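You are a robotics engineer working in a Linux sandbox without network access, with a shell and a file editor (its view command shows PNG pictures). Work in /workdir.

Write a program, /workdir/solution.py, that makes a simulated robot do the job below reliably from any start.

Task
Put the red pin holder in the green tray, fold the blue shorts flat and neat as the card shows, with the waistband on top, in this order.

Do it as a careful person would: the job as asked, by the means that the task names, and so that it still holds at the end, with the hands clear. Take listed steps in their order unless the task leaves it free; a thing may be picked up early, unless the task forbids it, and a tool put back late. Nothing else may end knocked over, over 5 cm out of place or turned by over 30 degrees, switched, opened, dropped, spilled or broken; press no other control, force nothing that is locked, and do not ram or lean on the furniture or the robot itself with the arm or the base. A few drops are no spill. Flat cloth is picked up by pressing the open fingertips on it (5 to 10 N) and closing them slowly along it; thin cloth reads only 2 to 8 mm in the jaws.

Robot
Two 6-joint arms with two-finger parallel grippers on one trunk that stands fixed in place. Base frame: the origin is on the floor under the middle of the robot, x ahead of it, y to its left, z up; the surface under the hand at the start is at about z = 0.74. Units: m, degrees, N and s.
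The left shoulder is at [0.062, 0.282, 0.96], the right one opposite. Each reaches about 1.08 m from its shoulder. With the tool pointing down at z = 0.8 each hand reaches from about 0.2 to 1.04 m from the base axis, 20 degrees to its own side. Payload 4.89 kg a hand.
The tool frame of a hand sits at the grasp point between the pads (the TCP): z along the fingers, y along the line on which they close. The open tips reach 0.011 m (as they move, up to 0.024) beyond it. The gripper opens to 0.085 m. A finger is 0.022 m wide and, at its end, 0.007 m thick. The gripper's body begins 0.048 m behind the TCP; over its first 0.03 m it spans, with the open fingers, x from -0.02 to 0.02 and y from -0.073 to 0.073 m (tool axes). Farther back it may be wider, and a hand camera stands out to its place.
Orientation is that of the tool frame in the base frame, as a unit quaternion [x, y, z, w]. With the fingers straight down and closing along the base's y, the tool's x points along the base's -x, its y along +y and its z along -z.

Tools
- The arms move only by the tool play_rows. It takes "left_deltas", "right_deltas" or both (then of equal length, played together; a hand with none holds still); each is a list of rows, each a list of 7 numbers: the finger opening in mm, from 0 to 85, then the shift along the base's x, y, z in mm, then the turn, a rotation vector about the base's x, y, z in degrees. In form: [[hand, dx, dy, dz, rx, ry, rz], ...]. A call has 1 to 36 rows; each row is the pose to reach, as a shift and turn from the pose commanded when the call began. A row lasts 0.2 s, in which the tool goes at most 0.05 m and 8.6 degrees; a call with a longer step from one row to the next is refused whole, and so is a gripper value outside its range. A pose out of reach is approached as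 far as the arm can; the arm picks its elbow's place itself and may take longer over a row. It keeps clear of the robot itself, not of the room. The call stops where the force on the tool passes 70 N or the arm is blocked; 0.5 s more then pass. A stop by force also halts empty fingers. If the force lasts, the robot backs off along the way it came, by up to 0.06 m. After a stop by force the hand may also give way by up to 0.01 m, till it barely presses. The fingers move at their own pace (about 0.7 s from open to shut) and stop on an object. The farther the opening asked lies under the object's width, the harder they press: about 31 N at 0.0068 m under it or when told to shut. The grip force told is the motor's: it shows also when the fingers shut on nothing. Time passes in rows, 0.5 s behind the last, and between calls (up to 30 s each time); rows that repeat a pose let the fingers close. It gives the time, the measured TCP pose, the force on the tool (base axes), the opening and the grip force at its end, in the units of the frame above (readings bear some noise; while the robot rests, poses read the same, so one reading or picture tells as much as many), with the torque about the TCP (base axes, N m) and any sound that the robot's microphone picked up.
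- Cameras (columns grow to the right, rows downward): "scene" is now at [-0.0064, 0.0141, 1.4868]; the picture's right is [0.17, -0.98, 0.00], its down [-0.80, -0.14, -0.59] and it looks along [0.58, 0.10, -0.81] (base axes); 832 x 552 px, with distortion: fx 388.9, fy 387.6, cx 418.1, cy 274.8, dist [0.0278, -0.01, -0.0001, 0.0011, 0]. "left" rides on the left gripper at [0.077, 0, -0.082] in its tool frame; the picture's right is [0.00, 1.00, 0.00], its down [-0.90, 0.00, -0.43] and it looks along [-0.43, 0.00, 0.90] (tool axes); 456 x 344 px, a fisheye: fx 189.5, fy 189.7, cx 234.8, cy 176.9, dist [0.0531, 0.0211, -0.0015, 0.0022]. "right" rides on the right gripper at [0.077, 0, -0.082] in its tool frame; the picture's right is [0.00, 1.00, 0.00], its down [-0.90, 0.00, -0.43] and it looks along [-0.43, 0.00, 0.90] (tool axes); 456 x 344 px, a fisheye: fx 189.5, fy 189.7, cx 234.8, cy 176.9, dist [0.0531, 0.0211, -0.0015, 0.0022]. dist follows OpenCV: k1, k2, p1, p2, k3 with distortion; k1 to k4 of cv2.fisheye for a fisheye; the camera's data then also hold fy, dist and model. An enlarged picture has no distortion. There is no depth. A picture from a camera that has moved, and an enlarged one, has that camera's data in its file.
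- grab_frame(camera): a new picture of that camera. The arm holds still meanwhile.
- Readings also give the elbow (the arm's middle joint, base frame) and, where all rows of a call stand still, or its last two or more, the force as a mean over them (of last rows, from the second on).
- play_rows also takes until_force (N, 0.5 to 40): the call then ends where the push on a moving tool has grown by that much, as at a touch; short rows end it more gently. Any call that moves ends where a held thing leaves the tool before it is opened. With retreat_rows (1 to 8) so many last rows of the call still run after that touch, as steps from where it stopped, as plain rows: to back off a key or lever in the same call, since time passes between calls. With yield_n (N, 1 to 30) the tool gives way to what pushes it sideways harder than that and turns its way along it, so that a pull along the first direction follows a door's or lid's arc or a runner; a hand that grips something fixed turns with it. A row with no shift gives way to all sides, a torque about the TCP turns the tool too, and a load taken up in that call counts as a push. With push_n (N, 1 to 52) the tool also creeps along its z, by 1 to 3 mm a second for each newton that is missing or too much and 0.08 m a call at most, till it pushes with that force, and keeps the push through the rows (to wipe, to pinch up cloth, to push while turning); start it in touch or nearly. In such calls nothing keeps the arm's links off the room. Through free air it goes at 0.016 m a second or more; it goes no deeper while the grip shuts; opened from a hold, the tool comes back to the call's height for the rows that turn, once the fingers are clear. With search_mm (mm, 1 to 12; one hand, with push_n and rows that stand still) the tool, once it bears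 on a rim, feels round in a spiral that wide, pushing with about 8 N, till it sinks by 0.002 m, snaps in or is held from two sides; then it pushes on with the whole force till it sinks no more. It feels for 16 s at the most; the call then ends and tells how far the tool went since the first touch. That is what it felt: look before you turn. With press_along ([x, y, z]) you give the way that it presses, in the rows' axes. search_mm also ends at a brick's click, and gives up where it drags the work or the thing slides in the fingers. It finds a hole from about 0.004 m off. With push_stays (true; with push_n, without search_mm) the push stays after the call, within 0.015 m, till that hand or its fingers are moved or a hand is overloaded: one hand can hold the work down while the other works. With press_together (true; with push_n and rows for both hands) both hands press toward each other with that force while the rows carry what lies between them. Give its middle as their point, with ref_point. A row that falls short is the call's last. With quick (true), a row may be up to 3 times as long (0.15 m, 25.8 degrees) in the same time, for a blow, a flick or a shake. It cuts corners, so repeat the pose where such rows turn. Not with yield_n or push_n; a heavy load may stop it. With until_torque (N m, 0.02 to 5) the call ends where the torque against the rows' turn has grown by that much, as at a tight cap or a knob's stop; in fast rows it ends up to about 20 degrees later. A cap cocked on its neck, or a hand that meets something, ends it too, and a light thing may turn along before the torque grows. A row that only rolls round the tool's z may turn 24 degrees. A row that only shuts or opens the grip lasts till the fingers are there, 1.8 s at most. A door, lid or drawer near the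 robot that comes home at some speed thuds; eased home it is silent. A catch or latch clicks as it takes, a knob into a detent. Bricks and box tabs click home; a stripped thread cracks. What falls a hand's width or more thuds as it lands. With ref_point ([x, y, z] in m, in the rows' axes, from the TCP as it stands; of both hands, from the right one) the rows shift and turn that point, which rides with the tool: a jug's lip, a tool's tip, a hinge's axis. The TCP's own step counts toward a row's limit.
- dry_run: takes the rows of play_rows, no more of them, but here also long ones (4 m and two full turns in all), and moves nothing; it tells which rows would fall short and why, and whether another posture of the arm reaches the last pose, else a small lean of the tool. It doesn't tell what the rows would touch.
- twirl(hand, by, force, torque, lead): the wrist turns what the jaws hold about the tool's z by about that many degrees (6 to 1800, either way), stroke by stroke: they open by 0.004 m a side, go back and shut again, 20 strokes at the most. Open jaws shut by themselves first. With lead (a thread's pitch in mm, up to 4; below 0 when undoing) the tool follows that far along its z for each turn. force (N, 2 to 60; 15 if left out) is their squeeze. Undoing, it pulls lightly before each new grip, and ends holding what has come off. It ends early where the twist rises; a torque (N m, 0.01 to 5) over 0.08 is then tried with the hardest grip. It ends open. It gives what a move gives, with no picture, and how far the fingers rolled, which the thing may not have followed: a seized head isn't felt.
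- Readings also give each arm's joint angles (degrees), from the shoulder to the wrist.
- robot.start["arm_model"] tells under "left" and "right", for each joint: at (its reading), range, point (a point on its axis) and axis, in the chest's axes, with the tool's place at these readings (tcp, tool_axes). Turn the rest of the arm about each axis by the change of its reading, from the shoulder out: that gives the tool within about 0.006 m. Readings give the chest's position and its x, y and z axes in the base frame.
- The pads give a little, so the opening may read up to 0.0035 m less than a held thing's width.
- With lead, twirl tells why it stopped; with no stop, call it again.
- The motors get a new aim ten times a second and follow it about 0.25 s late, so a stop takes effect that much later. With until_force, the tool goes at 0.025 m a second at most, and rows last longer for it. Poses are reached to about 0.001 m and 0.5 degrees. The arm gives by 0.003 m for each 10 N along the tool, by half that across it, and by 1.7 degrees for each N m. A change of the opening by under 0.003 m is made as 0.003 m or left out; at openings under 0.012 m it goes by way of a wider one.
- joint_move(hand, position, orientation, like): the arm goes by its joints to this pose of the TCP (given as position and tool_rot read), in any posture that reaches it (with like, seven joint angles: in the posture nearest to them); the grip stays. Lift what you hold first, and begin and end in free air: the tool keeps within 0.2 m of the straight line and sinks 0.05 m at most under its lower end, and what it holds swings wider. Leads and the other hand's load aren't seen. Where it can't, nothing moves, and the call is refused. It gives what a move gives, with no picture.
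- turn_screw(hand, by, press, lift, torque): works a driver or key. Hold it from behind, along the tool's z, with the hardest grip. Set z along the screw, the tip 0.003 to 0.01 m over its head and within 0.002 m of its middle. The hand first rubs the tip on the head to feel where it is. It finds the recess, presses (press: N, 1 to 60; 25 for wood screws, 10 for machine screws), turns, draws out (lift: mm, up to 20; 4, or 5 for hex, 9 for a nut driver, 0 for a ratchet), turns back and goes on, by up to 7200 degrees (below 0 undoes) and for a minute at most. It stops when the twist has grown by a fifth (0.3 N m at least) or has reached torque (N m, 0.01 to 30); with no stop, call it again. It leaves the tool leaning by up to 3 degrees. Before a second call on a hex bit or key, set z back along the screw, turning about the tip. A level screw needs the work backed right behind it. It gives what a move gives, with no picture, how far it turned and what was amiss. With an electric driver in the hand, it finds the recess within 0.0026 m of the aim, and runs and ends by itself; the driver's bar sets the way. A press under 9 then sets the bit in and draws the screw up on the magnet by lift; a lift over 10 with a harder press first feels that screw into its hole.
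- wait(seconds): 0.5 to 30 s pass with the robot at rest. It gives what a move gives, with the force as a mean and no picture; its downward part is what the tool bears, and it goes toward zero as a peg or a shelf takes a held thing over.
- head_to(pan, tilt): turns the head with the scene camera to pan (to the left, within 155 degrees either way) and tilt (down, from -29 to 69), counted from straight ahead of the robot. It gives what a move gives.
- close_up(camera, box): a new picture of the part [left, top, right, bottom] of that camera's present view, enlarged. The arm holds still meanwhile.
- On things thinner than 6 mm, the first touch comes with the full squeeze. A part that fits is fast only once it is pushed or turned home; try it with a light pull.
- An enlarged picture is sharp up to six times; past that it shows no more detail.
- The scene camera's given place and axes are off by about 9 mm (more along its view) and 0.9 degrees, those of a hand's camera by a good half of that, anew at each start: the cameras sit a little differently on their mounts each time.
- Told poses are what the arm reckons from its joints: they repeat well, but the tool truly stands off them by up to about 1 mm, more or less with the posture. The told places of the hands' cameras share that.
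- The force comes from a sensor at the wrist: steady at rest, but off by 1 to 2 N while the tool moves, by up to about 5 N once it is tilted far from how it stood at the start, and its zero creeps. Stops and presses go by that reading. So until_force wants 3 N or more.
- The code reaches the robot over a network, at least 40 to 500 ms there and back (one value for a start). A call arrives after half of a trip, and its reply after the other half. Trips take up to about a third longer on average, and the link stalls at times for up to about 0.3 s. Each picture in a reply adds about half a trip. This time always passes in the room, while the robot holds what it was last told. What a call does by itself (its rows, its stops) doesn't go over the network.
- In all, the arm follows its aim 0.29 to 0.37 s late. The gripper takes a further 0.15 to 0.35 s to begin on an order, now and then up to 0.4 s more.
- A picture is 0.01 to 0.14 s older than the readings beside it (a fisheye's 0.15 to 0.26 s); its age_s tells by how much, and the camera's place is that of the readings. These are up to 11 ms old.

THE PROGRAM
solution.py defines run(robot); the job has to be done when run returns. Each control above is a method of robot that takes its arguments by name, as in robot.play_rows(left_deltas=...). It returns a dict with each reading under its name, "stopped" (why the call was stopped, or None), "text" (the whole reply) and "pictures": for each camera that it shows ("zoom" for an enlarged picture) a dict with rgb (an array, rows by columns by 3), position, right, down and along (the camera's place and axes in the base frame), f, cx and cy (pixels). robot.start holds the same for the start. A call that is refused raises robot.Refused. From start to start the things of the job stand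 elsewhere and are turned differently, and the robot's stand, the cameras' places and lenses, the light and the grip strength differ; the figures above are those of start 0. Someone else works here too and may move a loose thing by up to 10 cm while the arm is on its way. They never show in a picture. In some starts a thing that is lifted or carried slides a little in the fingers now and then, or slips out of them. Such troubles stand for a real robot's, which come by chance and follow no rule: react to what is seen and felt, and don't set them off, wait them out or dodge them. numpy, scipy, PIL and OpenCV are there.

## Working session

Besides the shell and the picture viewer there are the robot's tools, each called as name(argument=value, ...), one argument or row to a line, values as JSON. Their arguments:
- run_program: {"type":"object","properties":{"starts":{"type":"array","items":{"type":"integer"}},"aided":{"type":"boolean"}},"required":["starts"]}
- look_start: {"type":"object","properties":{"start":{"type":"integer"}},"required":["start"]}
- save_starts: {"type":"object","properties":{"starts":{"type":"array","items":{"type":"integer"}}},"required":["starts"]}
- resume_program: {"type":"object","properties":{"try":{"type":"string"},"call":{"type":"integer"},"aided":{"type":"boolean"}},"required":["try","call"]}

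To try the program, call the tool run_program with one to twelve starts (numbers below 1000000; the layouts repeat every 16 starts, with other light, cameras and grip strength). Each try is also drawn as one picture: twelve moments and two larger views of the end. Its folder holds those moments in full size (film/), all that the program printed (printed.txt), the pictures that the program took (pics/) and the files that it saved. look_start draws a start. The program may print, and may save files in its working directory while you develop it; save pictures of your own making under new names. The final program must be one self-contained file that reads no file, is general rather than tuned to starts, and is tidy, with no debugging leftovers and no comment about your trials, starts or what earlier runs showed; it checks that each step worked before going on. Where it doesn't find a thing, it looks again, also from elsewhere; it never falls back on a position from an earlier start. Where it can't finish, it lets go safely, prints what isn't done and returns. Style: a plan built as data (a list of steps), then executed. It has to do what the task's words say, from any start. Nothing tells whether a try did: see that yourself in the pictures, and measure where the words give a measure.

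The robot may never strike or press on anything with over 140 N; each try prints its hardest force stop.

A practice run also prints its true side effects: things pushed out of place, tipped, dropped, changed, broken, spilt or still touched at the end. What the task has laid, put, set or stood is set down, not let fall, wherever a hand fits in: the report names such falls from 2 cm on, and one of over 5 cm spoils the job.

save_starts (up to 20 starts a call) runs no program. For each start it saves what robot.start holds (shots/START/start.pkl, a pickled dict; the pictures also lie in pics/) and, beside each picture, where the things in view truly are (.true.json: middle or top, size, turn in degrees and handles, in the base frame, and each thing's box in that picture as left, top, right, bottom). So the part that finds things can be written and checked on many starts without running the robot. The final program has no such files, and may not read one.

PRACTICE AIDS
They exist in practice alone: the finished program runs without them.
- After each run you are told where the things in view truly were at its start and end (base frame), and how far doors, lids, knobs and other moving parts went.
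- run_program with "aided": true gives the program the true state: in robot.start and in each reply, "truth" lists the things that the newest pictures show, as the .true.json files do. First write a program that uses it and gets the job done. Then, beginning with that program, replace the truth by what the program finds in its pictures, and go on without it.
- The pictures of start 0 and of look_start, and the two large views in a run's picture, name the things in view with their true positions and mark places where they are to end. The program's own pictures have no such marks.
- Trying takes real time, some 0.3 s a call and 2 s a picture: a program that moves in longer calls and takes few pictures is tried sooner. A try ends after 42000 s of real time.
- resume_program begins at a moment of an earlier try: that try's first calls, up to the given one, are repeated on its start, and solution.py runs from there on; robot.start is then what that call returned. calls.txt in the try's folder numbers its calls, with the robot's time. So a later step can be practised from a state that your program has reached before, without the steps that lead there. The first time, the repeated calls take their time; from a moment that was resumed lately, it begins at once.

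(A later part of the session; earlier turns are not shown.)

```bash
cd /workdir; cat src/p3_job.py
```

```text
# ---------------------------------------------------------------- what is known of the table

LOOKOUTS = [(0.60, 0.30, 0), (0.75, 0.45, -25), (0.50, 0.55, 25)]      # x and y of the hands, pan of the head


class Job:
    """The robot, and what it has seen and done so far."""

    def __init__(self, robot):
        self.robot, self.arms = robot, Arms(robot)
        self.errors = {camera: np.zeros(6) for camera in ("scene", *HANDS)}
        self.pin_holder = self.tray = self.table_edge = self.bare_table = None
        self.spread = self.shorts = self.open_side = None
        self.slid = self.turned = self.pressed = False

    def look(self, *cameras):
        return [View(camera, self.robot.grab_frame(camera=camera)["pictures"][camera], self.errors[camera],
                     camera in HANDS and self.arms.gap(camera) > 75) for camera in cameras]

    def look_wide(self, xy, spacing):
        """Look from high up, with the hands on either side of a place."""
        self.arms.move({hand: [shifted(self.arms.pose(hand), up=TABLE_Z + 0.32 - self.arms.pose(hand).position[2])]
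                        for hand in HANDS})
        self.arms.travel({hand: tips_at(np.add(xy, (0, SIDE[hand] * spacing)), 0.31, 0, OPEN) for hand in HANDS})
        return self.look("scene", *HANDS)

    def look_down_on(self, xy, angle):
        """Look straight down on a place with both hands, their cameras outward."""
        frame = Frame(xy, angle)
        self.arms.travel({hand: tips_at(frame.point(0, 0.08 * SIDE[hand]), 0.18, angle - 90 * SIDE[hand], OPEN)
                          for hand in HANDS})
        return self.look(*HANDS)

    def search(self, name, finder, views):
        """Find a thing in the given views or, failing that, from other places."""
        found = finder(views)
        for x, spacing, pan in LOOKOUTS:
            if found is None:
                self.robot.head_to(pan=pan, tilt=50)
                found = finder(self.look_wide((x, 0), spacing))
        if found is None:
            raise Trouble(f"the {name} is not to be seen")
        return found

    def measure_shorts(self, near, angle, thickness):
        """Take the outline of the shorts afresh; look a second time if they lie elsewhere than thought."""
        for _ in range(2):
            views = self.look_down_on(near, angle)
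            outline, _ = trace_cloth(views, near, TABLE_Z + thickness)
            expected, near = near, self.search("shorts", locate_cloth, views) if outline is None else middle(outline)
            if outline is not None and np.linalg.norm(near - expected) < 0.05:
                break
        if outline is None:
            raise Trouble("the shorts are not to be seen")
        self.shorts = Cloth(outline, Frame(near, angle))
        return self.shorts

    def measure_spread(self, near, angle):
        self.spread = self.shorts = spread_shorts(self.measure_shorts(near, angle, 0.004).outline)


def survey(job):
    """Find everything, and work out from the flat shorts how the cameras sit on their mounts."""
    first = [View(camera, picture, job.errors[camera]) for camera, picture in job.robot.start["pictures"].items()]
    near = job.search("shorts", locate_cloth, first)
    views = job.look_wide(near + (0.02, 0), 0.24)
    near = job.search("shorts", locate_cloth, views)
    views += job.look_down_on(near, 0)
    job.errors = {**job.errors, **mounting_errors(views, near)}
    views = [View(view.camera, view.picture, job.errors[view.camera]) for view in views]
    job.spread = job.shorts = spread_shorts(trace_cloth(views, near, TABLE_Z + 0.004)[0])
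    job.table_edge = find_table_edge(views[:3], job.shorts.outline)
    rgb, seen = merged_top_view(views, WORK_AREA, TABLE_Z)
    job.bare_table = WORK_AREA.cell * ndimage.distance_transform_edt(
        ndimage.binary_closing(is_bare_table(rgb) & seen, iterations=2))
    job.tray = job.search("tray", find_tray, views)
    job.pin_holder = job.search("pin holder", find_pin_holder, views)


def surveyed(job):
    return job.pin_holder is not None


# ---------------------------------------------------------------- the pin holder

PIN_HOLDER_WIDTH = 50


class Carry(namedtuple("Carry", "hand yaw lean")):
    """A way to hold the pin holder; the hand leans about the line on which it closes."""

    def at(self, xy, height, gap):
        lean = self.lean * Frame((0, 0), self.yaw).along
        return tips_at(xy, height + 0.003, self.yaw, PIN_HOLDER_WIDTH, lean)._replace(gap=gap)

    def reaches(self, xy):
        return feasible({self.hand: [self.at(xy, height, OPEN) for height in (0, 0.09)]})


def relay_spot(job, carry):
    """A bare place from which the other hand can take the pin holder on to the tray."""
    taker = Carry(other(carry.hand), 0, 0)
    spots = WORK_AREA.xy[::4, ::4][job.bare_table[::4, ::4] > 0.03]
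    spots = spots[(spots[:, 0] > job.table_edge + 0.04) & (spots[:, 0] < job.shorts.middle[0] + 0.05)]
    room = np.array([min(0.06, -depth_inside(job.shorts.outline, spot), -depth_inside(job.tray.outline, spot) - 0.025,
                         spot[0] - job.table_edge) for spot in spots])
    detour = cdist(spots, [job.pin_holder, job.tray.middle]).sum(1)
    for i in np.argsort(detour - 30 * room):
        if room[i] > 0.035 and carry.reaches(spots[i]) and taker.reaches(spots[i] + 0.01 * unit(spots[i])):
            return spots[i]
    raise Trouble("there is no bare place on which to pass the pin holder to the other hand")


def plan_carry(job):
    """The most upright hold that keeps the fingers off the shorts, and whether it reaches the tray too."""
    choices = []
    for carry in itertools.starmap(Carry, itertools.product(HANDS, (0, -30, 30, -60, 60), (0, 12, 24))):
        if carry.reaches(job.pin_holder):
            direct = carry.reaches(job.tray.middle)
            fingers = Frame(job.pin_holder, carry.yaw).point(0, np.array([-0.046, 0.046]))
            on_cloth = max(0, *(0.02 + depth_inside(job.shorts.outline, finger) for finger in fingers))
            tray_hand = SIDE[carry.hand] * job.tray.middle[1] > 0
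            cost = carry.lean + 0.05 * abs(carry.yaw) + 500 * on_cloth + (0 if direct else 100 if tray_hand else 16)
            choices.append((cost, carry, direct))
    if not choices:
        raise Trouble("the pin holder is out of reach")
    return min(choices)[1:]


def pick_pin_holder(job):
    """Take hold of the pin holder where a last look from just above it shows it."""
    arms = job.arms
    for _ in range(4):
        carry, direct = plan_carry(job)
        hand, expected = carry.hand, job.pin_holder
        arms.travel({**PARKED, hand: carry.at(expected, 0.09, OPEN)})
        job.pin_holder = job.search("pin holder", find_pin_holder, job.look(hand, "scene"))
        if np.linalg.norm(job.pin_holder - expected) < 0.02 and arms.pose(hand).position[2] < TABLE_Z + 0.15:
            break
    else:
        raise Trouble("the pin holder does not stay in one place")
    goal = None if direct else relay_spot(job, carry)
    arms.move({hand: [carry.at(job.pin_holder, 0.04, OPEN)]}, speed=0.12)
    if arms.feel_down({hand: [carry.at(job.pin_holder, 0, OPEN)]}):
        if arms.pose(hand).position[2] > carry.at(job.pin_holder, 0.008, OPEN).position[2]:
            raise Trouble("the fingers met something on the way down to the pin holder")
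    arms.move({hand: [shifted(arms.pose(hand), gap=PIN_HOLDER_WIDTH - 12)]})
    if not arms.holds(hand):
        raise Trouble("the fingers missed the pin holder")
    return carry, goal


def bring_over_tray(job, carry):
    """Carry the pin holder low to the tray, and over its rim to where the tray is seen to be."""
    arms, hand, gap = job.arms, carry.hand, job.arms.asked_gap[carry.hand]
    way = job.tray.middle - job.pin_holder
    lift_at = job.pin_holder + max(0, np.linalg.norm(way) - 0.2) * unit(way)
    arms.move({hand: [carry.at(job.pin_holder, 0.018, gap), carry.at(lift_at, 0.018, gap),
                      carry.at(lift_at, 0.036, gap), carry.at(job.tray.middle, 0.036, gap)]}, speed=0.16)
    for _ in range(3):
        shift = drift(job.tray.outline, is_green, job.look(hand, "scene"), TABLE_Z + 0.015)
        if np.linalg.norm(shift) < 0.015:
            break
        job.tray = Tray(job.tray.middle + shift, job.tray.outline + shift)
        arms.move({hand: [carry.at(job.tray.middle, 0.036, gap)]}, speed=0.1)
    return job.tray.middle


def move_pin_holder(job):
    """Set the pin holder in the tray or, where one hand cannot do that, within the other hand's reach."""
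    arms = job.arms
    carry, goal = pick_pin_holder(job)
    hand, gap = carry.hand, arms.asked_gap[carry.hand]
    if goal is None:
        goal = bring_over_tray(job, carry)
    else:
        arms.move({hand: [carry.at(job.pin_holder, 0.018, gap), carry.at(goal, 0.018, gap)]}, speed=0.16)
    if not arms.holds(hand):
        raise Trouble("the pin holder slipped out of the fingers")
    arms.feel_down({hand: [carry.at(goal, -0.003, gap)]})
    arms.move({hand: [shifted(arms.pose(hand), gap=72), carry.at(goal, 0.05, 72), carry.at(goal, 0.09, OPEN)]}, 0.12)
    job.pin_holder = job.search("pin holder", find_pin_holder, job.look(hand, "scene"))


def find_pin_holder_again(job):
    views = job.look_wide((job.shorts.middle[0], job.shorts.middle[1]), 0.3)
    job.tray = job.search("tray", find_tray, views)
    job.pin_holder = job.search("pin holder", find_pin_holder, views)


def pin_holder_in_tray(job):
    return depth_inside(job.tray.outline, job.pin_holder) > 0.03


# ---------------------------------------------------------------- handling cloth

# How an edge is pinched: the opening, how far the outer finger stands on the cloth, and how much of
# the closing that finger does alone, so that the inner one does not drag the cloth.
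Bite = namedtuple("Bite", "opening overlap one_sided")
SEAM_BITE = Bite(30, 0.003, 1.0)
HEM_BITE = Bite(30, 0.006, 1.0)
FOLD_BITE = Bite(44, -0.005, 0.5)
PINCH_FORCE = 7
WIPE_OPENING = 22
WIPE_LENGTH = 0.05


class Grip(namedtuple("Grip", "edge inward yaw bite lean")):
    """A hand's hold on an edge of the cloth, at the point `edge`."""

    @property
    def slide(self):
        return self.inward * self.bite.one_sided * (self.bite.opening - 4) / 2000

    @property
    def depth(self):
        """How far from the edge the cloth leaves the shut fingers."""
        return self.bite.overlap + self.bite.opening / 1000

    def ready(self, height):
        centre = self.edge + self.inward * (self.bite.overlap + self.bite.opening / 2000)
        return tips_at(centre, height, self.yaw, self.bite.opening, self.lean)

    def shut(self):
        return shifted(self.ready(0.003), self.slide, gap=SHUT)


def confirm_shorts(job):
    """With the hands already close, make sure that the shorts still lie where they were measured."""
    if np.linalg.norm(drift(job.shorts.outline, is_blue, job.look(*HANDS), TABLE_Z + 0.008)) > 0.01:
        raise Trouble("the shorts have been moved")


def pinch(job, grips, thickness, least_gap):
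    """Press the open fingertips on the cloth and close them along it."""
    arms = job.arms
    arms.travel({hand: grip.ready(thickness + 0.035) for hand, grip in grips.items()})
    confirm_shorts(job)
    arms.move({hand: [grip.ready(thickness)] for hand, grip in grips.items()}, speed=0.08)
    rows = {}
    for hand, grip in grips.items():
        pose = arms.pose(hand)
        rows[hand] = [pose] * 6 + [shifted(pose, grip.slide * min(1, i / 6) + grip.inward * 0.0002 * i,
                                           gap=grip.bite.opening * max(0, 1 - i / 6)) for i in range(1, 9)]
    stopped = arms.play(rows, push_n=PINCH_FORCE, press_along=[0, 0, -1])
    if stopped or min(arms.gap(hand) for hand in grips) < least_gap:
        raise Trouble("the fingers did not catch the cloth")


def carry_cloth(arms, paths, speed):
    arms.move(paths, speed)
    if not all(arms.holds(hand) for hand in paths):
        raise Trouble("the cloth slipped out of the fingers")


def wipe_off(landing, outward):
    """From where an edge is laid: open, stroke the pinched strip flat, and lift off."""
    opened = shifted(landing, gap=WIPE_OPENING)
    return [opened, shifted(opened, WIPE_LENGTH * outward), shifted(opened, (WIPE_LENGTH + 0.005) * outward, 0.045)]


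# ---------------------------------------------------------------- step 1 of the card: leg on leg

LegFold = namedtuple("LegFold", "side grips paths wipes")
LEG_LANDING = {"waist": 0.012, "hem": 0.010}
LEG_SHORT = {"waist": 0.003, "hem": 0.003}


def leg_fold(shorts, side, far_lean, far_end_lean, near_lean, steps):
    """The hand on that side takes the waist's corner, the other one the hem's; both go over to the other leg."""
    frame, far = shorts.frame, HANDS[side < 0]
    grips, paths, wipes = {}, {}, {}
    for hand, corner, along, lean, end_lean in (
            (far, "waist", shorts.end(1, 0.12 * side) - 0.021, far_lean, far_end_lean),
            (other(far), "hem", shorts.end(-1, 0.21 * side) + 0.017, near_lean, 0)):
        start, end = shorts.side(side, along), shorts.side(-side, along)
        grip = Grip(frame.point(along, start), -side * frame.across, frame.angle, SEAM_BITE, lean * frame.along)
        across = end + side * (grip.depth - LEG_SHORT[corner])
        landing = tips_at(frame.point(along, across), LEG_LANDING[corner], frame.angle, SHUT, end_lean * frame.along)
        rise = 0.43 * np.linalg.norm(landing.position - grip.shut().position)
        grips[hand], paths[hand] = grip, arch(grip.shut(), landing, rise, steps)
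        wipes[hand] = wipe_off(landing, grip.inward)
    return LegFold(side, grips, paths, wipes)


def leg_fold_choices(shorts):
    """The ways to lay leg on leg, each with a cost that grows with the lean of the hands."""
    return [(2 * far + far_end + 2 * near + 5 * (side * shorts.middle[1] < 0), (side, far, far_end, near))
            for side, far, far_end, near in itertools.product((1, -1), (0, 10, 20), (0, 10, 20, 30), (0, 10, 20, 30))
            if far_end >= far]


def can_fold_leg(shorts, choice):
    fold = leg_fold(shorts, *choice, steps=7)
    return feasible({hand: [grip.ready(0.045), fold.wipes[hand][1]] + fold.paths[hand]
                     for hand, grip in fold.grips.items()})


def best_leg_fold(shorts):
    return next((choice for _, choice in sorted(leg_fold_choices(shorts)) if can_fold_leg(shorts, choice)), None)


def best_place(job):
    """Where on the table, near its front edge and clear of the tray, the shorts are easiest to fold."""
    shorts = job.spread
    x = min(max(job.table_edge + 0.003, 0.40), shorts.frame.origin[0])
    room = min(0.035, cdist(shorts.outline, job.tray.outline).min(), -depth_inside(shorts.outline, job.tray.middle))
    choices = []
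    for shift in np.arange(-0.1, 0.11, 0.02):
        frame = Frame((x, shorts.frame.origin[1] + shift), 0)
        placed = Cloth(frame.point(*shorts.points.T), frame)
        if abs(shift) < 0.005 or max(depth_inside(job.tray.outline, p) for p in placed.outline[::8]) < -room:
            choices += [(cost + 300 * abs(shift), choice, placed) for cost, choice in leg_fold_choices(placed)]
    for _, choice, placed in sorted(choices, key=lambda item: item[0]):
        if can_fold_leg(placed, choice):
            return placed.frame
    raise Trouble("there is no place where the hands can fold the shorts")


def slide_shorts(job):
    """Press a fingertip on each leg and draw the shorts, flat as they lie, to a better place."""
    arms, old, new = job.arms, job.spread.frame, best_place(job)
    if np.linalg.norm(new.origin - old.origin) > 0.015 or best_leg_fold(job.spread) is None:
        def on_legs(frame, height):
            return {hand: tips_at(frame.point(0.04, 0.17 * SIDE[hand]), height, frame.angle, 50) for hand in HANDS}

        arms.travel(on_legs(old, 0.06))
        confirm_shorts(job)
        arms.move({hand: [pose] for hand, pose in on_legs(old, 0.008).items()}, speed=0.1)
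        rows = arms.rows_through({hand: [pose] for hand, pose in on_legs(new, 0.008).items()}, 0.06)
        arms.play({hand: [arms.pose(hand)] * 5 + rows[hand] for hand in HANDS}, push_n=5)
        arms.move({hand: [shifted(arms.pose(hand), up=0.05)] for hand in HANDS})
        old = new
    job.measure_spread(old.point(*job.spread.centre), old.angle)
    job.slid = True


def within_reach(job):
    return job.slid and best_leg_fold(job.spread) is not None


def find_spread_again(job):
    job.measure_spread(job.spread.middle, job.spread.frame.angle)


def lay_leg_on_leg(job):
    shorts, choice = job.spread, best_leg_fold(job.spread)
    if choice is None:
        raise Trouble("the shorts are out of reach")
    fold = leg_fold(shorts, *choice, steps=24)
    pinch(job, fold.grips, 0.010, least_gap=2.5)
    carry_cloth(job.arms, fold.paths, 0.22)
    job.arms.move(fold.wipes, speed=0.07)
    job.open_side = -fold.side
    job.measure_shorts(shorts.frame.point(shorts.centre[0], 0.1 * job.open_side), shorts.frame.angle, 0.008)


def leg_on_leg(job):
    return (abs(job.shorts.width - job.spread.width / 2) < 0.03 and abs(job.shorts.length - job.spread.length) < 0.03
            and abs(job.shorts.area / job.spread.area - 0.5) < 0.08)


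# ---------------------------------------------------------------- step 2: hems to the waist

HEM_LANDING = {"spine": 0.016, "open": 0.009}
HEMS_BEYOND = 0.015


def near_end_grips(shorts, bite, inset):
    """Each hand at its own corner of the end that lies toward the robot."""
    frame, grips = shorts.frame, {}
    for hand, side in SIDE.items():
        across = shorts.side(side, shorts.low[0] + 0.025) - side * inset
        grips[hand] = Grip(frame.point(shorts.end(-1, across), across), frame.along, frame.angle - 90 * side,
                           bite, (0, 0))
    return grips


def fold_in_half(job):
    """Draw the shorts by their hems away from the card, then lay the hems on the waist."""
    shorts, along = job.shorts, job.shorts.frame.along
    grips = near_end_grips(shorts, HEM_BITE, 0.026)
    draw = min(0.14, min(grip.edge[0] for grip in grips.values()) - 0.26)
    waist = shorts.end(1, shorts.side(-job.open_side, shorts.high[0] - 0.03) + 0.07 * job.open_side) - draw
    paths, wipes = {}, {}
    for hand, grip in grips.items():
        drawn = shifted(grip.shut(), -draw * along, 0.022)
        across = shorts.frame.local(grip.edge)[1]
        height = HEM_LANDING["open" if SIDE[hand] == job.open_side else "spine"]
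        landing = tips_at(shorts.frame.point(waist + HEMS_BEYOND - grip.depth, across), height, grip.yaw, SHUT)
        paths[hand] = [shifted(grip.shut(), -0.02 * along, 0.022), drawn] + arch(drawn, landing, 0.125, 18)
        wipes[hand] = wipe_off(landing, along)
    pinch(job, grips, 0.012, least_gap=5.5)
    carry_cloth(job.arms, paths, 0.15)
    job.arms.move(wipes, speed=0.07)
    job.measure_shorts(shorts.frame.point(waist - 0.09, shorts.centre[1]), shorts.frame.angle, 0.012)


def folded_in_half(job):
    return job.shorts.length < 0.24 and job.shorts.width < 0.27


# ---------------------------------------------------------------- step 3: waistband on top

TURN_OVER = [(0.03, 0.10), (0.02, 0.20), (-0.09, 0.205), (-0.02, 0.155), (0.11, 0.05)]      # ahead and up
TURN_LANDING = 0.014


def turn_over(job):
    """Lift the folded shorts by their fold till they hang, and lay them down the other way."""
    shorts, along = job.shorts, job.shorts.frame.along
    grips = near_end_grips(shorts, FOLD_BITE, 0.022)
    paths = {hand: [shifted(grip.shut(), ahead * along, up) for ahead, up in TURN_OVER + [(0.16, TURN_LANDING)]]
             for hand, grip in grips.items()}
    pinch(job, grips, 0.014, least_gap=5)
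    carry_cloth(job.arms, paths, 0.12)
    job.arms.move({hand: wipe_off(path[-1], along) for hand, path in paths.items()}, speed=0.07)
    job.turned = True
    job.measure_shorts(shorts.middle - 0.01 * along, shorts.frame.angle, 0.012)


def turned_over(job):
    return job.turned and folded_in_half(job)


def press_flat(job):
    """Pat down the fold and the spine, where the cloth stands highest."""
    shorts, arms, spine_side = job.shorts, job.arms, -job.open_side
    frame = shorts.frame
    hand = HANDS[int(shorts.middle[1] < 0)]
    fold_line = shorts.high[0] - 0.014
    first, last = (shorts.side(side, fold_line - 0.015) - 0.014 * side for side in (spine_side, -spine_side))
    spots = [(shorts.end(1, across) - 0.014, across) for across in np.linspace(last, first, 6)]
    spots += [(along, shorts.side(spine_side, along) - 0.014 * spine_side)
              for along in np.linspace(fold_line - 0.035, shorts.low[0] + 0.015, 5)]
    path = [tips_at(frame.point(*spot), height, frame.angle - 90 * SIDE[hand], 4)
            for spot in spots for height in (0.04, 0.007, 0.007, 0.04)]
    arms.travel({**PARKED, hand: shifted(path[0], up=0.02)})
    arms.move({hand: path}, speed=0.1)
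    job.pressed = True
    job.measure_shorts(shorts.middle, frame.angle, 0.010)


def flat_and_to_size(job):
    return job.pressed


def find_folded_again(job):
    job.measure_shorts(job.shorts.middle, job.shorts.frame.angle, 0.010)


# ---------------------------------------------------------------- the plan

Step = namedtuple("Step", "name action worked look_again tries")
PLAN = [
    Step("look over the table", survey, surveyed, None, 2),
    Step("put the pin holder in the tray", move_pin_holder, pin_holder_in_tray, find_pin_holder_again, 7),
    Step("bring the shorts within reach", slide_shorts, within_reach, find_spread_again, 3),
    Step("lay one leg on the other", lay_leg_on_leg, leg_on_leg, find_spread_again, 3),
    Step("fold the hems to the waist", fold_in_half, folded_in_half, find_folded_again, 3),
    Step("turn the waistband to the top", turn_over, turned_over, find_folded_again, 3),
    Step("press the shorts flat", press_flat, flat_and_to_size, find_folded_again, 2),
]


def carry_out(step, job):
    """Try a step till it has worked; after trouble, let go and look again first."""
    for _ in range(step.tries):
        try:
            step.action(job)
        except (Trouble, job.robot.Refused) as trouble:
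            print(f"{step.name}: {trouble}")
            job.arms.let_go()
            if step.look_again:
                step.look_again(job)
        if step.worked(job):
            return
    raise Trouble("it did not come out as it should")


def run(robot):
    job, to_do = Job(robot), list(PLAN)
    try:
        while to_do:
            carry_out(to_do[0], job)
            to_do.pop(0)
        print(f"Done: the folded shorts are {job.shorts.width:.3f} m wide and {job.shorts.length:.3f} m long.")
    except (Trouble, robot.Refused) as trouble:
        print(f"Not done ({trouble}): {'; '.join(step.name for step in to_do)}")
    job.arms.let_go()
    job.arms.play(job.arms.rows_through({hand: [PARKED[hand]] for hand in HANDS}, 0.22))
```

```bash
cd /workdir; cat src/p2_move.py
```

```text
# ---------------------------------------------------------------- poses

Pose = namedtuple("Pose", "position turn gap")
OPEN, SHUT = 85, 0


def other(hand):
    return HANDS[hand == "left"]


def tips_at(xy, height, yaw, gap, lean=(0, 0)):
    """Fingertips over xy, their lowest edge `height` above the table, swung by `lean` (degrees toward x and y)."""
    turn = (Rotation.from_rotvec([lean[1], -lean[0], 0], degrees=True)
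            * Rotation.from_euler("yz", [180, yaw], degrees=True))
    x, y, z = turn.as_matrix().T
    tips_beyond_tcp = (np.sqrt(57.2 ** 2 - (gap / 2 - 5.3) ** 2) - 32.6) / 1000
    dip = 0.011 * abs(x[2]) + (gap / 2000 + 0.007) * abs(y[2])
    return Pose(at_height(xy, TABLE_Z + height + dip) - tips_beyond_tcp * z, turn, gap)


def shifted(pose, xy=(0, 0), up=0.0, gap=None):
    return Pose(pose.position + at_height(xy, up), pose.turn, pose.gap if gap is None else gap)


def between(a, b, share):
    swing = Rotation.from_rotvec(share * (b.turn * a.turn.inv()).as_rotvec())
    return Pose(a.position + share * (b.position - a.position), swing * a.turn, b.gap)


def arch(a, b, rise, count):
    """Poses on an arch from a to b, halfway between a gable and a half ellipse, slower at both ends."""
    poses = []
    for time in np.linspace(0, 1, count + 1)[1:]:
        share = time / 2 + (1 - np.cos(np.pi * time)) / 4
        off_centre = min(abs(2 * share - 1), 1)
        poses.append(shifted(between(a, b, share), up=rise * (1 - off_centre + np.sqrt(1 - off_centre ** 2)) / 2))
    return poses


PARKED = {hand: tips_at((0.42, 0.64 * SIDE[hand]), 0.3, 0, OPEN) for hand in HANDS}


# ---------------------------------------------------------------- what the arms can reach

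def arm_shape(hand, pose):
    """The reach that an arm has to spare at a pose, and balls (middles, radii) that fill its links."""
    side, (x, y, z) = SIDE[hand], pose.turn.as_matrix().T
    shoulder = np.array([0.06, 0.42 * side, 0.96])
    wrist = pose.position - 0.242 * z
    span = (wrist - shoulder)[:2]
    pan = np.arctan2(span[1], span[0]) + side * np.arcsin(min(1, 0.127 / np.linalg.norm(span)))
    ahead = np.array([np.cos(pan), np.sin(pan), 0])
    inward = side * np.cross(ahead, UP)
    last_link = side * unit(np.cross(inward, z))
    knuckle = wrist - 0.1 * last_link
    forearm_end = knuckle - 0.127 * inward
    out, high = (forearm_end - shoulder) @ ahead, forearm_end[2] - shoulder[2]
    stretch = np.hypot(out, high)
    raised = np.arctan2(high, out) + np.arccos(min(1, (0.425 ** 2 + stretch ** 2 - 0.392 ** 2) / (0.85 * stretch)))
    elbow = shoulder + 0.425 * (np.cos(raised) * ahead + np.sin(raised) * UP)
    links = [(shoulder + 0.138 * inward, elbow + 0.138 * inward, 0.06),
             (elbow - 0.03 * inward, elbow + 0.15 * inward, 0.065),
             (elbow, forearm_end, 0.045),
             (forearm_end - 0.03 * inward, knuckle, 0.045),
             (knuckle - 0.04 * last_link, wrist, 0.045),
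             (wrist - 0.04 * z, wrist + 0.15 * z, 0.045),
             (wrist + 0.16 * z, wrist + 0.16 * z + 0.08 * x, 0.028),
             (wrist + 0.19 * z - 0.03 * y, wrist + 0.19 * z + 0.03 * y, 0.025)]
    shares = np.linspace(0, 1, 12)[:, None]
    return (0.817 - stretch, np.concatenate([a + shares * (b - a) for a, b, _ in links]),
            np.repeat([radius for _, _, radius in links], len(shares)))


def margin(poses):
    """The least of both arms' spare reach and of the room between them."""
    (spare_a, balls_a, radii_a), (spare_b, balls_b, radii_b) = (arm_shape(hand, poses[hand]) for hand in HANDS)
    return min(spare_a, spare_b, (cdist(balls_a, balls_b) - radii_a[:, None] - radii_b).min())


def feasible(paths):
    """Whether the hands can follow these paths together; one without a path stays parked."""
    return all(margin({**PARKED, **dict(zip(paths, poses))}) > 0.009 for poses in zip(*paths.values()))


# ---------------------------------------------------------------- moving

class Arms:
    """Both arms, moved through lists of poses."""

    def __init__(self, robot):
        self.robot, self.reading = robot, robot.start
        self.asked_gap = {hand: min(OPEN, self.gap(hand)) for hand in HANDS}

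    def pose(self, hand):
        return Pose(np.array(self.reading[hand + "_position"]),
                    Rotation.from_quat(self.reading[hand + "_tool_rot"]), self.asked_gap[hand])

    def gap(self, hand):
        return 1000 * self.reading[hand + "_finger_gap"]

    def holds(self, hand):
        return self.gap(hand) > self.asked_gap[hand] + 2 and self.reading[hand + "_grip_force"] > 5

    def play(self, rows, **options):
        """Play one pose a row, in as many calls as that takes; tell why it stopped, if it did."""
        count = len(next(iter(rows.values())))
        for part in np.array_split(np.arange(count), -(-count // 36)):
            deltas = {}
            for hand, poses in rows.items():
                now = self.pose(hand)
                deltas[hand + "_deltas"] = [
                    [float(pose.gap), *(1000 * (pose.position - now.position)).tolist(),
                     *(pose.turn * now.turn.inv()).as_rotvec(degrees=True).tolist()]
                    for pose in (poses[i] for i in part)]
            self.reading = self.robot.play_rows(**deltas, **options)
            self.asked_gap.update({hand: poses[part[-1]].gap for hand, poses in rows.items()})
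            if self.reading["stopped"]:
                return self.reading["stopped"]
        return None

    def rows_through(self, paths, speed):
        """Cut paths of equally many poses into rows that the hands play in step."""
        rows, last = {hand: [] for hand in paths}, {hand: self.pose(hand) for hand in paths}
        for poses in zip(*paths.values()):
            goal = dict(zip(paths, poses))
            count = max(max(np.linalg.norm(goal[hand].position - last[hand].position) / (0.2 * speed),
                            np.degrees((goal[hand].turn * last[hand].turn.inv()).magnitude()) / 7.8) for hand in paths)
            count = max(1, int(np.ceil(count)))
            for hand in paths:
                rows[hand] += [between(last[hand], goal[hand], (i + 1) / count) for i in range(count)]
            last = goal
        return rows

    def move(self, paths, speed=0.22, **options):
        """Follow the paths to their ends, or raise Trouble."""
        stopped = self.play(self.rows_through(paths, speed), **options)
        if stopped:
            raise Trouble(f"a move was stopped ({stopped})")
        for hand, poses in paths.items():
            if np.linalg.norm((self.pose(hand).position - poses[-1].position)[:2]) > 0.012:
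                raise Trouble(f"the {hand} hand fell short of its goal")

    def feel_down(self, paths):
        """Go slowly along the paths till something is touched; tell whether it was."""
        return bool(self.play(self.rows_through(paths, 0.025), until_force=4))

    def travel(self, goals):
        """Go through free air, together or one hand after the other, whichever keeps the arms apart."""
        start = {hand: self.pose(hand) for hand in HANDS}
        end = {**start, **goals}
        routes = [[start, end]] + [[start, {**start, hand: end[hand]}, end] for hand in HANDS]

        def room(route):
            return min(0.02, *(margin({hand: between(a[hand], b[hand], share) for hand in HANDS})
                               for a, b in zip(route, route[1:]) for share in np.linspace(0.1, 0.9, 9)))

        route = max(routes, key=room)
        self.move({hand: [stage[hand] for stage in route[1:]] for hand in goals})

    def let_go(self):
        """Set down whatever is held, open the fingers and lift them clear of the table."""
        holding = [hand for hand in HANDS if self.holds(hand)]
        if holding:
            self.feel_down({hand: [shifted(self.pose(hand), up=TABLE_Z + 0.024 - self.pose(hand).position[2])]
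                            for hand in holding})
        paths = {}
        for hand in HANDS:
            opened = shifted(self.pose(hand), gap=min(OPEN, self.gap(hand) + 20))
            paths[hand] = [opened, shifted(opened, up=max(0, TABLE_Z + 0.09 - opened.position[2]))]
        self.play(self.rows_through(paths, 0.1))
```

```bash
cd /workdir; cat src/p1_see.py
```

```text
"""Put the red pin holder in the green tray, then fold the blue shorts as the card shows.

Lengths are in metres and angles in degrees; finger openings are in millimetres.
"""
import itertools
from collections import namedtuple

import cv2
import numpy as np
from scipy import ndimage
from scipy.optimize import least_squares
from scipy.spatial import cKDTree
from scipy.spatial.distance import cdist
from scipy.spatial.transform import Rotation

HANDS = ("left", "right")
SIDE = {"left": 1, "right": -1}
UP = np.array([0.0, 0.0, 1.0])
TABLE_Z = 0.74


class Trouble(Exception):
    """A step did not come out as it should."""


# ---------------------------------------------------------------- plane geometry

def unit(vector):
    return np.asarray(vector, float) / np.linalg.norm(vector)


def heading(vector):
    return np.degrees(np.arctan2(vector[1], vector[0]))


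def at_height(xy, z):
    xy = np.asarray(xy, float)
    return np.concatenate([xy, np.full(xy.shape[:-1] + (1,), z)], -1)


class Frame:
    """Axes on the table: `along` runs from the hems to the waist, `across` to the left of that."""

    def __init__(self, origin, angle):
        self.origin, self.angle = np.asarray(origin, float), angle
        self.along = np.array([np.cos(np.radians(angle)), np.sin(np.radians(angle))])
        self.across = np.array([-self.along[1], self.along[0]])

    def point(self, along, across):
        return self.origin + np.multiply.outer(along, self.along) + np.multiply.outer(across, self.across)

    def local(self, xy):
        offset = np.asarray(xy) - self.origin
        return np.stack([offset @ self.along, offset @ self.across], -1)


class Grid:
    """The cells of a top view; rows run along the base's x, columns along its y."""

    def __init__(self, low, high, cell):
        self.low, self.cell = np.asarray(low, float), cell
        counts = np.round((np.asarray(high) - self.low) / cell).astype(int)
        self.xy = self.low + cell * np.moveaxis(np.indices(counts), 0, -1)

    def contour_xy(self, contour):
        return self.low + self.cell * contour.reshape(-1, 2)[:, ::-1]

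    def sample(self, image, xy):
        index = np.moveaxis((np.asarray(xy) - self.low) / self.cell, -1, 0)
        return ndimage.map_coordinates(image.astype(np.float32), index, order=1)


WORK_AREA = Grid((0.15, -0.9), (1.25, 0.9), 0.0025)


# ---------------------------------------------------------------- cameras

def mounted(picture, error):
    """Place and axes of a camera, put right by its mounting error (shift and turn, in its own axes)."""
    axes = np.array([picture["right"], picture["down"], picture["along"]], float)
    position = np.asarray(picture["position"], float) + error[:3] @ axes
    return position, Rotation.from_rotvec(error[3:]).as_matrix().T @ axes


class View:
    """One picture, with the means to lay it out on a level plane."""

    def __init__(self, camera, picture, error, fingers_open=True):
        self.camera, self.picture, self.fingers_open = camera, picture, fingers_open
        self.position, self.axes = mounted(picture, error)
        self.white = self.table_colour()

    def pixels(self, points):
        """Where points show in the picture, and whether they do (a hand's own fingers hide some)."""
        picture, k = self.picture, self.picture["dist"]
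        x, y, z = np.moveaxis((points - self.position) @ self.axes.T, -1, 0)
        if picture["model"] == "fisheye":
            radius = np.hypot(x, y) + 1e-9
            angle = np.arctan2(radius, z)
            scale = angle * np.polyval([k[3], k[2], k[1], k[0], 1], angle ** 2) / radius
            a, b = x * scale, y * scale
            shows = (angle < 1.08) & (y < (0.12 if self.fingers_open else 0.06) * z)
            if self.fingers_open:
                shows |= (abs(x) < 0.24 * z) & (y > 0) & (y < 0.55 * z)
        else:
            a, b = x / np.maximum(z, 1e-3), y / np.maximum(z, 1e-3)
            square = np.minimum(a * a + b * b, 4.0)
            shows = square < 4.0
            scale = np.polyval([k[4], k[1], k[0], 1], square)
            a, b = (a * scale + 2 * k[2] * a * b + k[3] * (square + 2 * a * a),
                    b * scale + 2 * k[3] * a * b + k[2] * (square + 2 * b * b))
        column, row = picture["f"] * a + picture["cx"], picture["fy"] * b + picture["cy"]
        height, width = picture["rgb"].shape[:2]
        shows &= (column > 2) & (column < width - 3) & (row > 2) & (row < height - 3)
        return column.astype(np.float32), row.astype(np.float32), shows

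    def laid_out(self, xy, z):
        column, row, shows = self.pixels(at_height(xy, z))
        return cv2.remap(self.picture["rgb"].astype(np.float32), column, row, cv2.INTER_LINEAR), shows

    def table_colour(self):
        rgb, shows = self.laid_out(WORK_AREA.xy[::2, ::2], TABLE_Z)
        grey = shows & (rgb.min(-1) > 0.66 * rgb.max(-1)) & (rgb.min(-1) > 45)
        return np.median(rgb[grey], axis=0) if grey.sum() > 50 else np.full(3, 128.0)

    def top_view(self, grid, z):
        """Colours on the grid, scaled so that the table is (1, 1, 1), and how well each cell is seen."""
        rgb, shows = self.laid_out(grid.xy, z)
        distance = np.linalg.norm(at_height(grid.xy, z) - self.position, axis=-1)
        steepness = (self.position[2] - z) / distance
        return (rgb / self.white).astype(np.float32), shows * steepness ** 6 / distance ** 2


def merged_top_view(views, grid, z):
    tops = [view.top_view(grid, z) for view in views]
    total = sum(weight for _, weight in tops)
    rgb = sum(rgb * weight[..., None] for rgb, weight in tops) / (total[..., None] + 1e-12)
    return rgb.astype(np.float32), total > 0


# ---------------------------------------------------------------- finding things

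def channels(rgb):
    return np.moveaxis(cv2.GaussianBlur(rgb, (0, 0), 1.0), -1, 0)


def is_blue(rgb):
    r, g, b = channels(rgb)
    return (b - (r + g) / 2 > 0.13 * (r + g + b) + 0.02) & (b - g > 0.55 * (b - r))


def is_red(rgb):
    r, g, b = channels(rgb)
    return (r > 2.0 * g + 0.05) & (r > 1.6 * b) & (g - b < 0.12 * r)


def is_green(rgb):
    r, g, b = channels(rgb)
    return (g > 1.35 * r + 0.01) & (g > 1.02 * b) & (g < 1.0)


def is_orange(rgb):
    r, g, b = channels(rgb)
    return (r > 1.2 * g) & (r > 1.5 * b) & (g > b)


def is_bare_table(rgb):
    colours = channels(rgb)
    return (colours.min(0) > 0.82 * colours.max(0)) & (colours.min(0) > 0.5) & (colours.max(0) < 1.5)


def blobs(mask, grid, closing):
    """The outer contours of a mask, after gaps up to `closing` wide have been filled."""
    size = 2 * int(closing / grid.cell / 2) + 1
    kernel = cv2.getStructuringElement(cv2.MORPH_ELLIPSE, (size, size))
    closed = cv2.morphologyEx(mask.astype(np.uint8), cv2.MORPH_CLOSE, kernel)
    contours = cv2.findContours(closed, cv2.RETR_EXTERNAL, cv2.CHAIN_APPROX_NONE)[0]
    return [grid.contour_xy(contour) for contour in contours if len(contour) > 12]


def area(outline):
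    return cv2.contourArea(np.float32(outline))


def middle(outline):
    moments = cv2.moments(np.float32(outline * 1000))
    return np.array([moments["m10"], moments["m01"]]) / moments["m00"] / 1000


def depth_inside(outline, xy):
    """Distance of a point from an outline; below zero outside it."""
    return cv2.pointPolygonTest(np.float32(outline * 1000), tuple(float(v) * 1000 for v in xy), True) / 1000


def normals(outline, span=4):
    tangent = np.roll(outline, -span, 0) - np.roll(outline, span, 0)
    tangent /= np.linalg.norm(tangent, axis=1, keepdims=True) + 1e-12
    turn = np.sign(cv2.contourArea(np.float32(outline), True))
    return turn * np.stack([tangent[:, 1], -tangent[:, 0]], 1)


def find_pin_holder(views):
    """The middle of the round red thing, from the view that sees it best."""
    found = []
    for view in views:
        rgb, weight = view.top_view(WORK_AREA, TABLE_Z + 0.022)
        for outline in blobs(is_red(rgb) & (weight > 0), WORK_AREA, 0.012):
            hull = cv2.convexHull(np.float32(outline))[:, 0].astype(float)
            sides = sorted(cv2.minAreaRect(np.float32(hull))[1])
            if 0.03 < sides[0] < 0.058 and sides[1] < 0.075:
                seen_well = WORK_AREA.sample(weight, outline + 0.004 * normals(outline)).min()
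                found.append((seen_well, middle(hull)))
    return max(found, key=lambda item: item[0])[1] if found else None


Tray = namedtuple("Tray", "middle outline")


def find_tray(views):
    """The green rectangle of a tray's size that has table round it."""
    found = []
    for view in views:
        rgb, weight = view.top_view(WORK_AREA, TABLE_Z + 0.015)
        table = is_bare_table(rgb)
        for outline in blobs(is_green(rgb) & (weight > 0), WORK_AREA, 0.02):
            box = cv2.minAreaRect(np.float32(outline))
            short, long = sorted(box[1])
            if 0.11 < short < 0.19 and 0.17 < long < 0.26 and area(outline) > 0.65 * short * long:
                if WORK_AREA.sample(table, outline + 0.025 * normals(outline)).mean() > 0.4:
                    seen_well = np.percentile(WORK_AREA.sample(weight, outline + 0.005 * normals(outline)), 15)
                    found.append((seen_well, Tray(np.array(box[0]), cv2.boxPoints(box).astype(float))))
    return max(found, key=lambda item: item[0])[1] if found else None


def find_table_edge(views, shorts):
    """The x at which the table's orange front edge ends, in front of the shorts."""
    rgb, seen = merged_top_view(views, WORK_AREA, TABLE_Z)
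    x, y = WORK_AREA.xy[:, 0, 0], WORK_AREA.xy[0, :, 1]
    columns = (y > shorts[:, 1].min() - 0.1) & (y < shorts[:, 1].max() + 0.1)
    share = (is_orange(rgb) & seen)[:, columns].sum(1) / np.maximum(seen[:, columns].sum(1), 40)
    rows = np.flatnonzero((share > 0.35) & (x < shorts[:, 0].min() + 0.05))
    return x[rows.max()] if len(rows) else shorts[:, 0].min() - 0.02


def locate_cloth(views):
    """The rough middle of the largest blue patch."""
    rgb, seen = merged_top_view(views, WORK_AREA, TABLE_Z)
    patches = [p for p in blobs(is_blue(rgb) & seen, WORK_AREA, 0.01) if 0.02 < area(p) < 0.25]
    return middle(max(patches, key=area)) if patches else None


def trace_cloth(views, near, z):
    """The cloth's outline, set on the steepest change of colour, and which of its points are really seen."""
    grid = Grid(np.asarray(near) - 0.36, np.asarray(near) + 0.36, 0.0015)
    rgb, seen = merged_top_view(views, grid, z)
    patches = blobs(is_blue(rgb) & seen, grid, 0.005)
    if not patches:
        return None, None
    outline = max(patches, key=area)
    outward = normals(outline)
    steps = np.linspace(-0.006, 0.006, 13)
    r, g, b = channels(rgb)
    profile = grid.sample(b - (r + g) / 2, outline[:, None] + steps[:, None] * outward[:, None])
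    fall = np.maximum(-np.gradient(profile, axis=1), 0) ** 2 + 1e-12
    shift = ndimage.gaussian_filter1d(fall @ steps / fall.sum(1), 2, mode="wrap")
    outside = outline + 0.009 * outward
    really_seen = (grid.sample(seen, outside) > 0.99) & (grid.sample(g, outside) > 0.3)
    return outline + shift[:, None] * outward, really_seen


def drift(outline, colour, views, z):
    """How far a thing of known outline now lies from there, judged by the part of it that is in view."""
    grid = Grid(outline.min(0) - 0.12, outline.max(0) + 0.12, 0.004)
    rgb, seen = merged_top_view(views, grid, z)
    evidence = np.float32(seen * (1.0 * colour(rgb) - is_bare_table(rgb)))
    corners = np.int32(np.round((outline - grid.low) / grid.cell)[:, ::-1])
    shape = cv2.fillPoly(np.zeros_like(evidence), [corners], 1.0)[30:-30, 30:-30]
    fit = cv2.matchTemplate(evidence, shape, cv2.TM_CCORR)
    shifts = (np.moveaxis(np.indices(fit.shape), 0, -1) - 30).reshape(-1, 2)
    return grid.cell * shifts[np.argmax(fit.ravel() - 3 * np.linalg.norm(shifts, axis=1))]


def mounting_errors(views, near):
    """The mounting error of each camera that makes all views agree on the flat cloth's outline."""
    z = TABLE_Z + 0.004
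    cameras = sorted({view.camera for view in views})
    traces = []
    for view in views:
        outline, seen = trace_cloth([view], near, z)
        if outline is not None and seen.sum() > 100:
            rays = (at_height(outline[seen], z) - view.position) @ view.axes.T
            traces.append((view, rays, normals(outline)[seen]))
    usual = np.concatenate([np.repeat([0.006, 0.011] if c == "scene" else [0.0035, 0.006], 3) for c in cameras])

    def outlines(scaled):
        errors = dict(zip(cameras, (scaled * usual).reshape(-1, 6)))
        for view, rays, _ in traces:
            position, axes = mounted(view.picture, errors[view.camera])
            rays = rays @ axes
            yield position[:2] + rays[:, :2] * (z - position[2]) / rays[:, 2:]

    def misfits(scaled, matches):
        points = list(outlines(scaled))
        return np.concatenate([((points[i][a] - points[j][b]) * traces[j][2][b]).sum(1) * weight
                               for i, j, a, b, weight in matches] + [scaled * 0.002])

    scaled = np.zeros(len(usual))
    for reach in (0.04, 0.015, 0.008):
        points, matches = list(outlines(scaled)), []
        for i, j in itertools.combinations(range(len(traces)), 2):
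            a = np.arange(0, len(points[i]), 5)
            distance, b = cKDTree(points[j]).query(points[i][a])
            good = (distance < reach) & ((traces[i][2][a] * traces[j][2][b]).sum(1) > 0.9)
            weight = 0.2 if "scene" in (traces[i][0].camera, traces[j][0].camera) else 1.0
            matches.append((i, j, a[good], b[good], weight))
        scaled = least_squares(misfits, scaled, args=(matches,), loss="soft_l1", f_scale=0.001, max_nfev=12).x
    return dict(zip(cameras, (scaled * usual).reshape(-1, 6)))


class Cloth:
    """An outline of the shorts, spread or folded, in their own frame."""

    def __init__(self, outline, frame):
        self.outline, self.frame = outline, frame
        self.points = frame.local(outline)
        self.low, self.high = np.percentile(self.points, [1, 99], axis=0)
        self.length, self.width = self.high - self.low
        self.centre = (self.low + self.high) / 2
        self.middle = frame.point(*self.centre)
        self.area = area(outline)

    def edge(self, axis, sign, at):
        """How far the cloth reaches along an axis (0 or 1), where the other coordinate is `at`."""
        band = self.points[abs(self.points[:, 1 - axis] - at) < 0.008, axis]
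        if not len(band):
            raise Trouble("the shorts have no edge where one should be")
        return np.median(band[sign * band > (sign * band).max() - 0.008])

    def end(self, sign, across):
        return self.edge(0, sign, across)

    def side(self, sign, along):
        return self.edge(1, sign, along)


def spread_shorts(outline):
    """Spread shorts in a frame whose origin lies between the hems; the gap between the legs tells which end."""
    hull = cv2.convexHull(np.float32(outline))[:, 0].astype(float)
    crotch = max(outline[::3], key=lambda point: depth_inside(hull, point))
    mouth = [p for p in outline if np.linalg.norm(p - crotch) < 0.1]
    frame = Frame(crotch, heading(middle(outline) - np.mean(mouth, axis=0)))
    for band in (0.04, 0.012):
        local = frame.local(outline)
        ends = local[(abs(local[:, 1]) > 0.06) & (abs(local[:, 1]) < 0.2) & (local[:, 0] < -0.03)]
        hems = np.concatenate([leg[leg[:, 0] < leg[:, 0].min() + band]
                               for leg in (ends[ends[:, 1] > 0], ends[ends[:, 1] < 0]) if len(leg)] or [ends])
        if len(hems) < 50:
            raise Trouble("the shorts do not lie spread out")
        frame = Frame(crotch, frame.angle - np.degrees(np.arctan(np.polyfit(hems[:, 1], hems[:, 0], 1)[0])))
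    cloth = Cloth(outline, frame)
    return Cloth(outline, Frame(frame.point(cloth.low[0], cloth.centre[1]), frame.angle))
```

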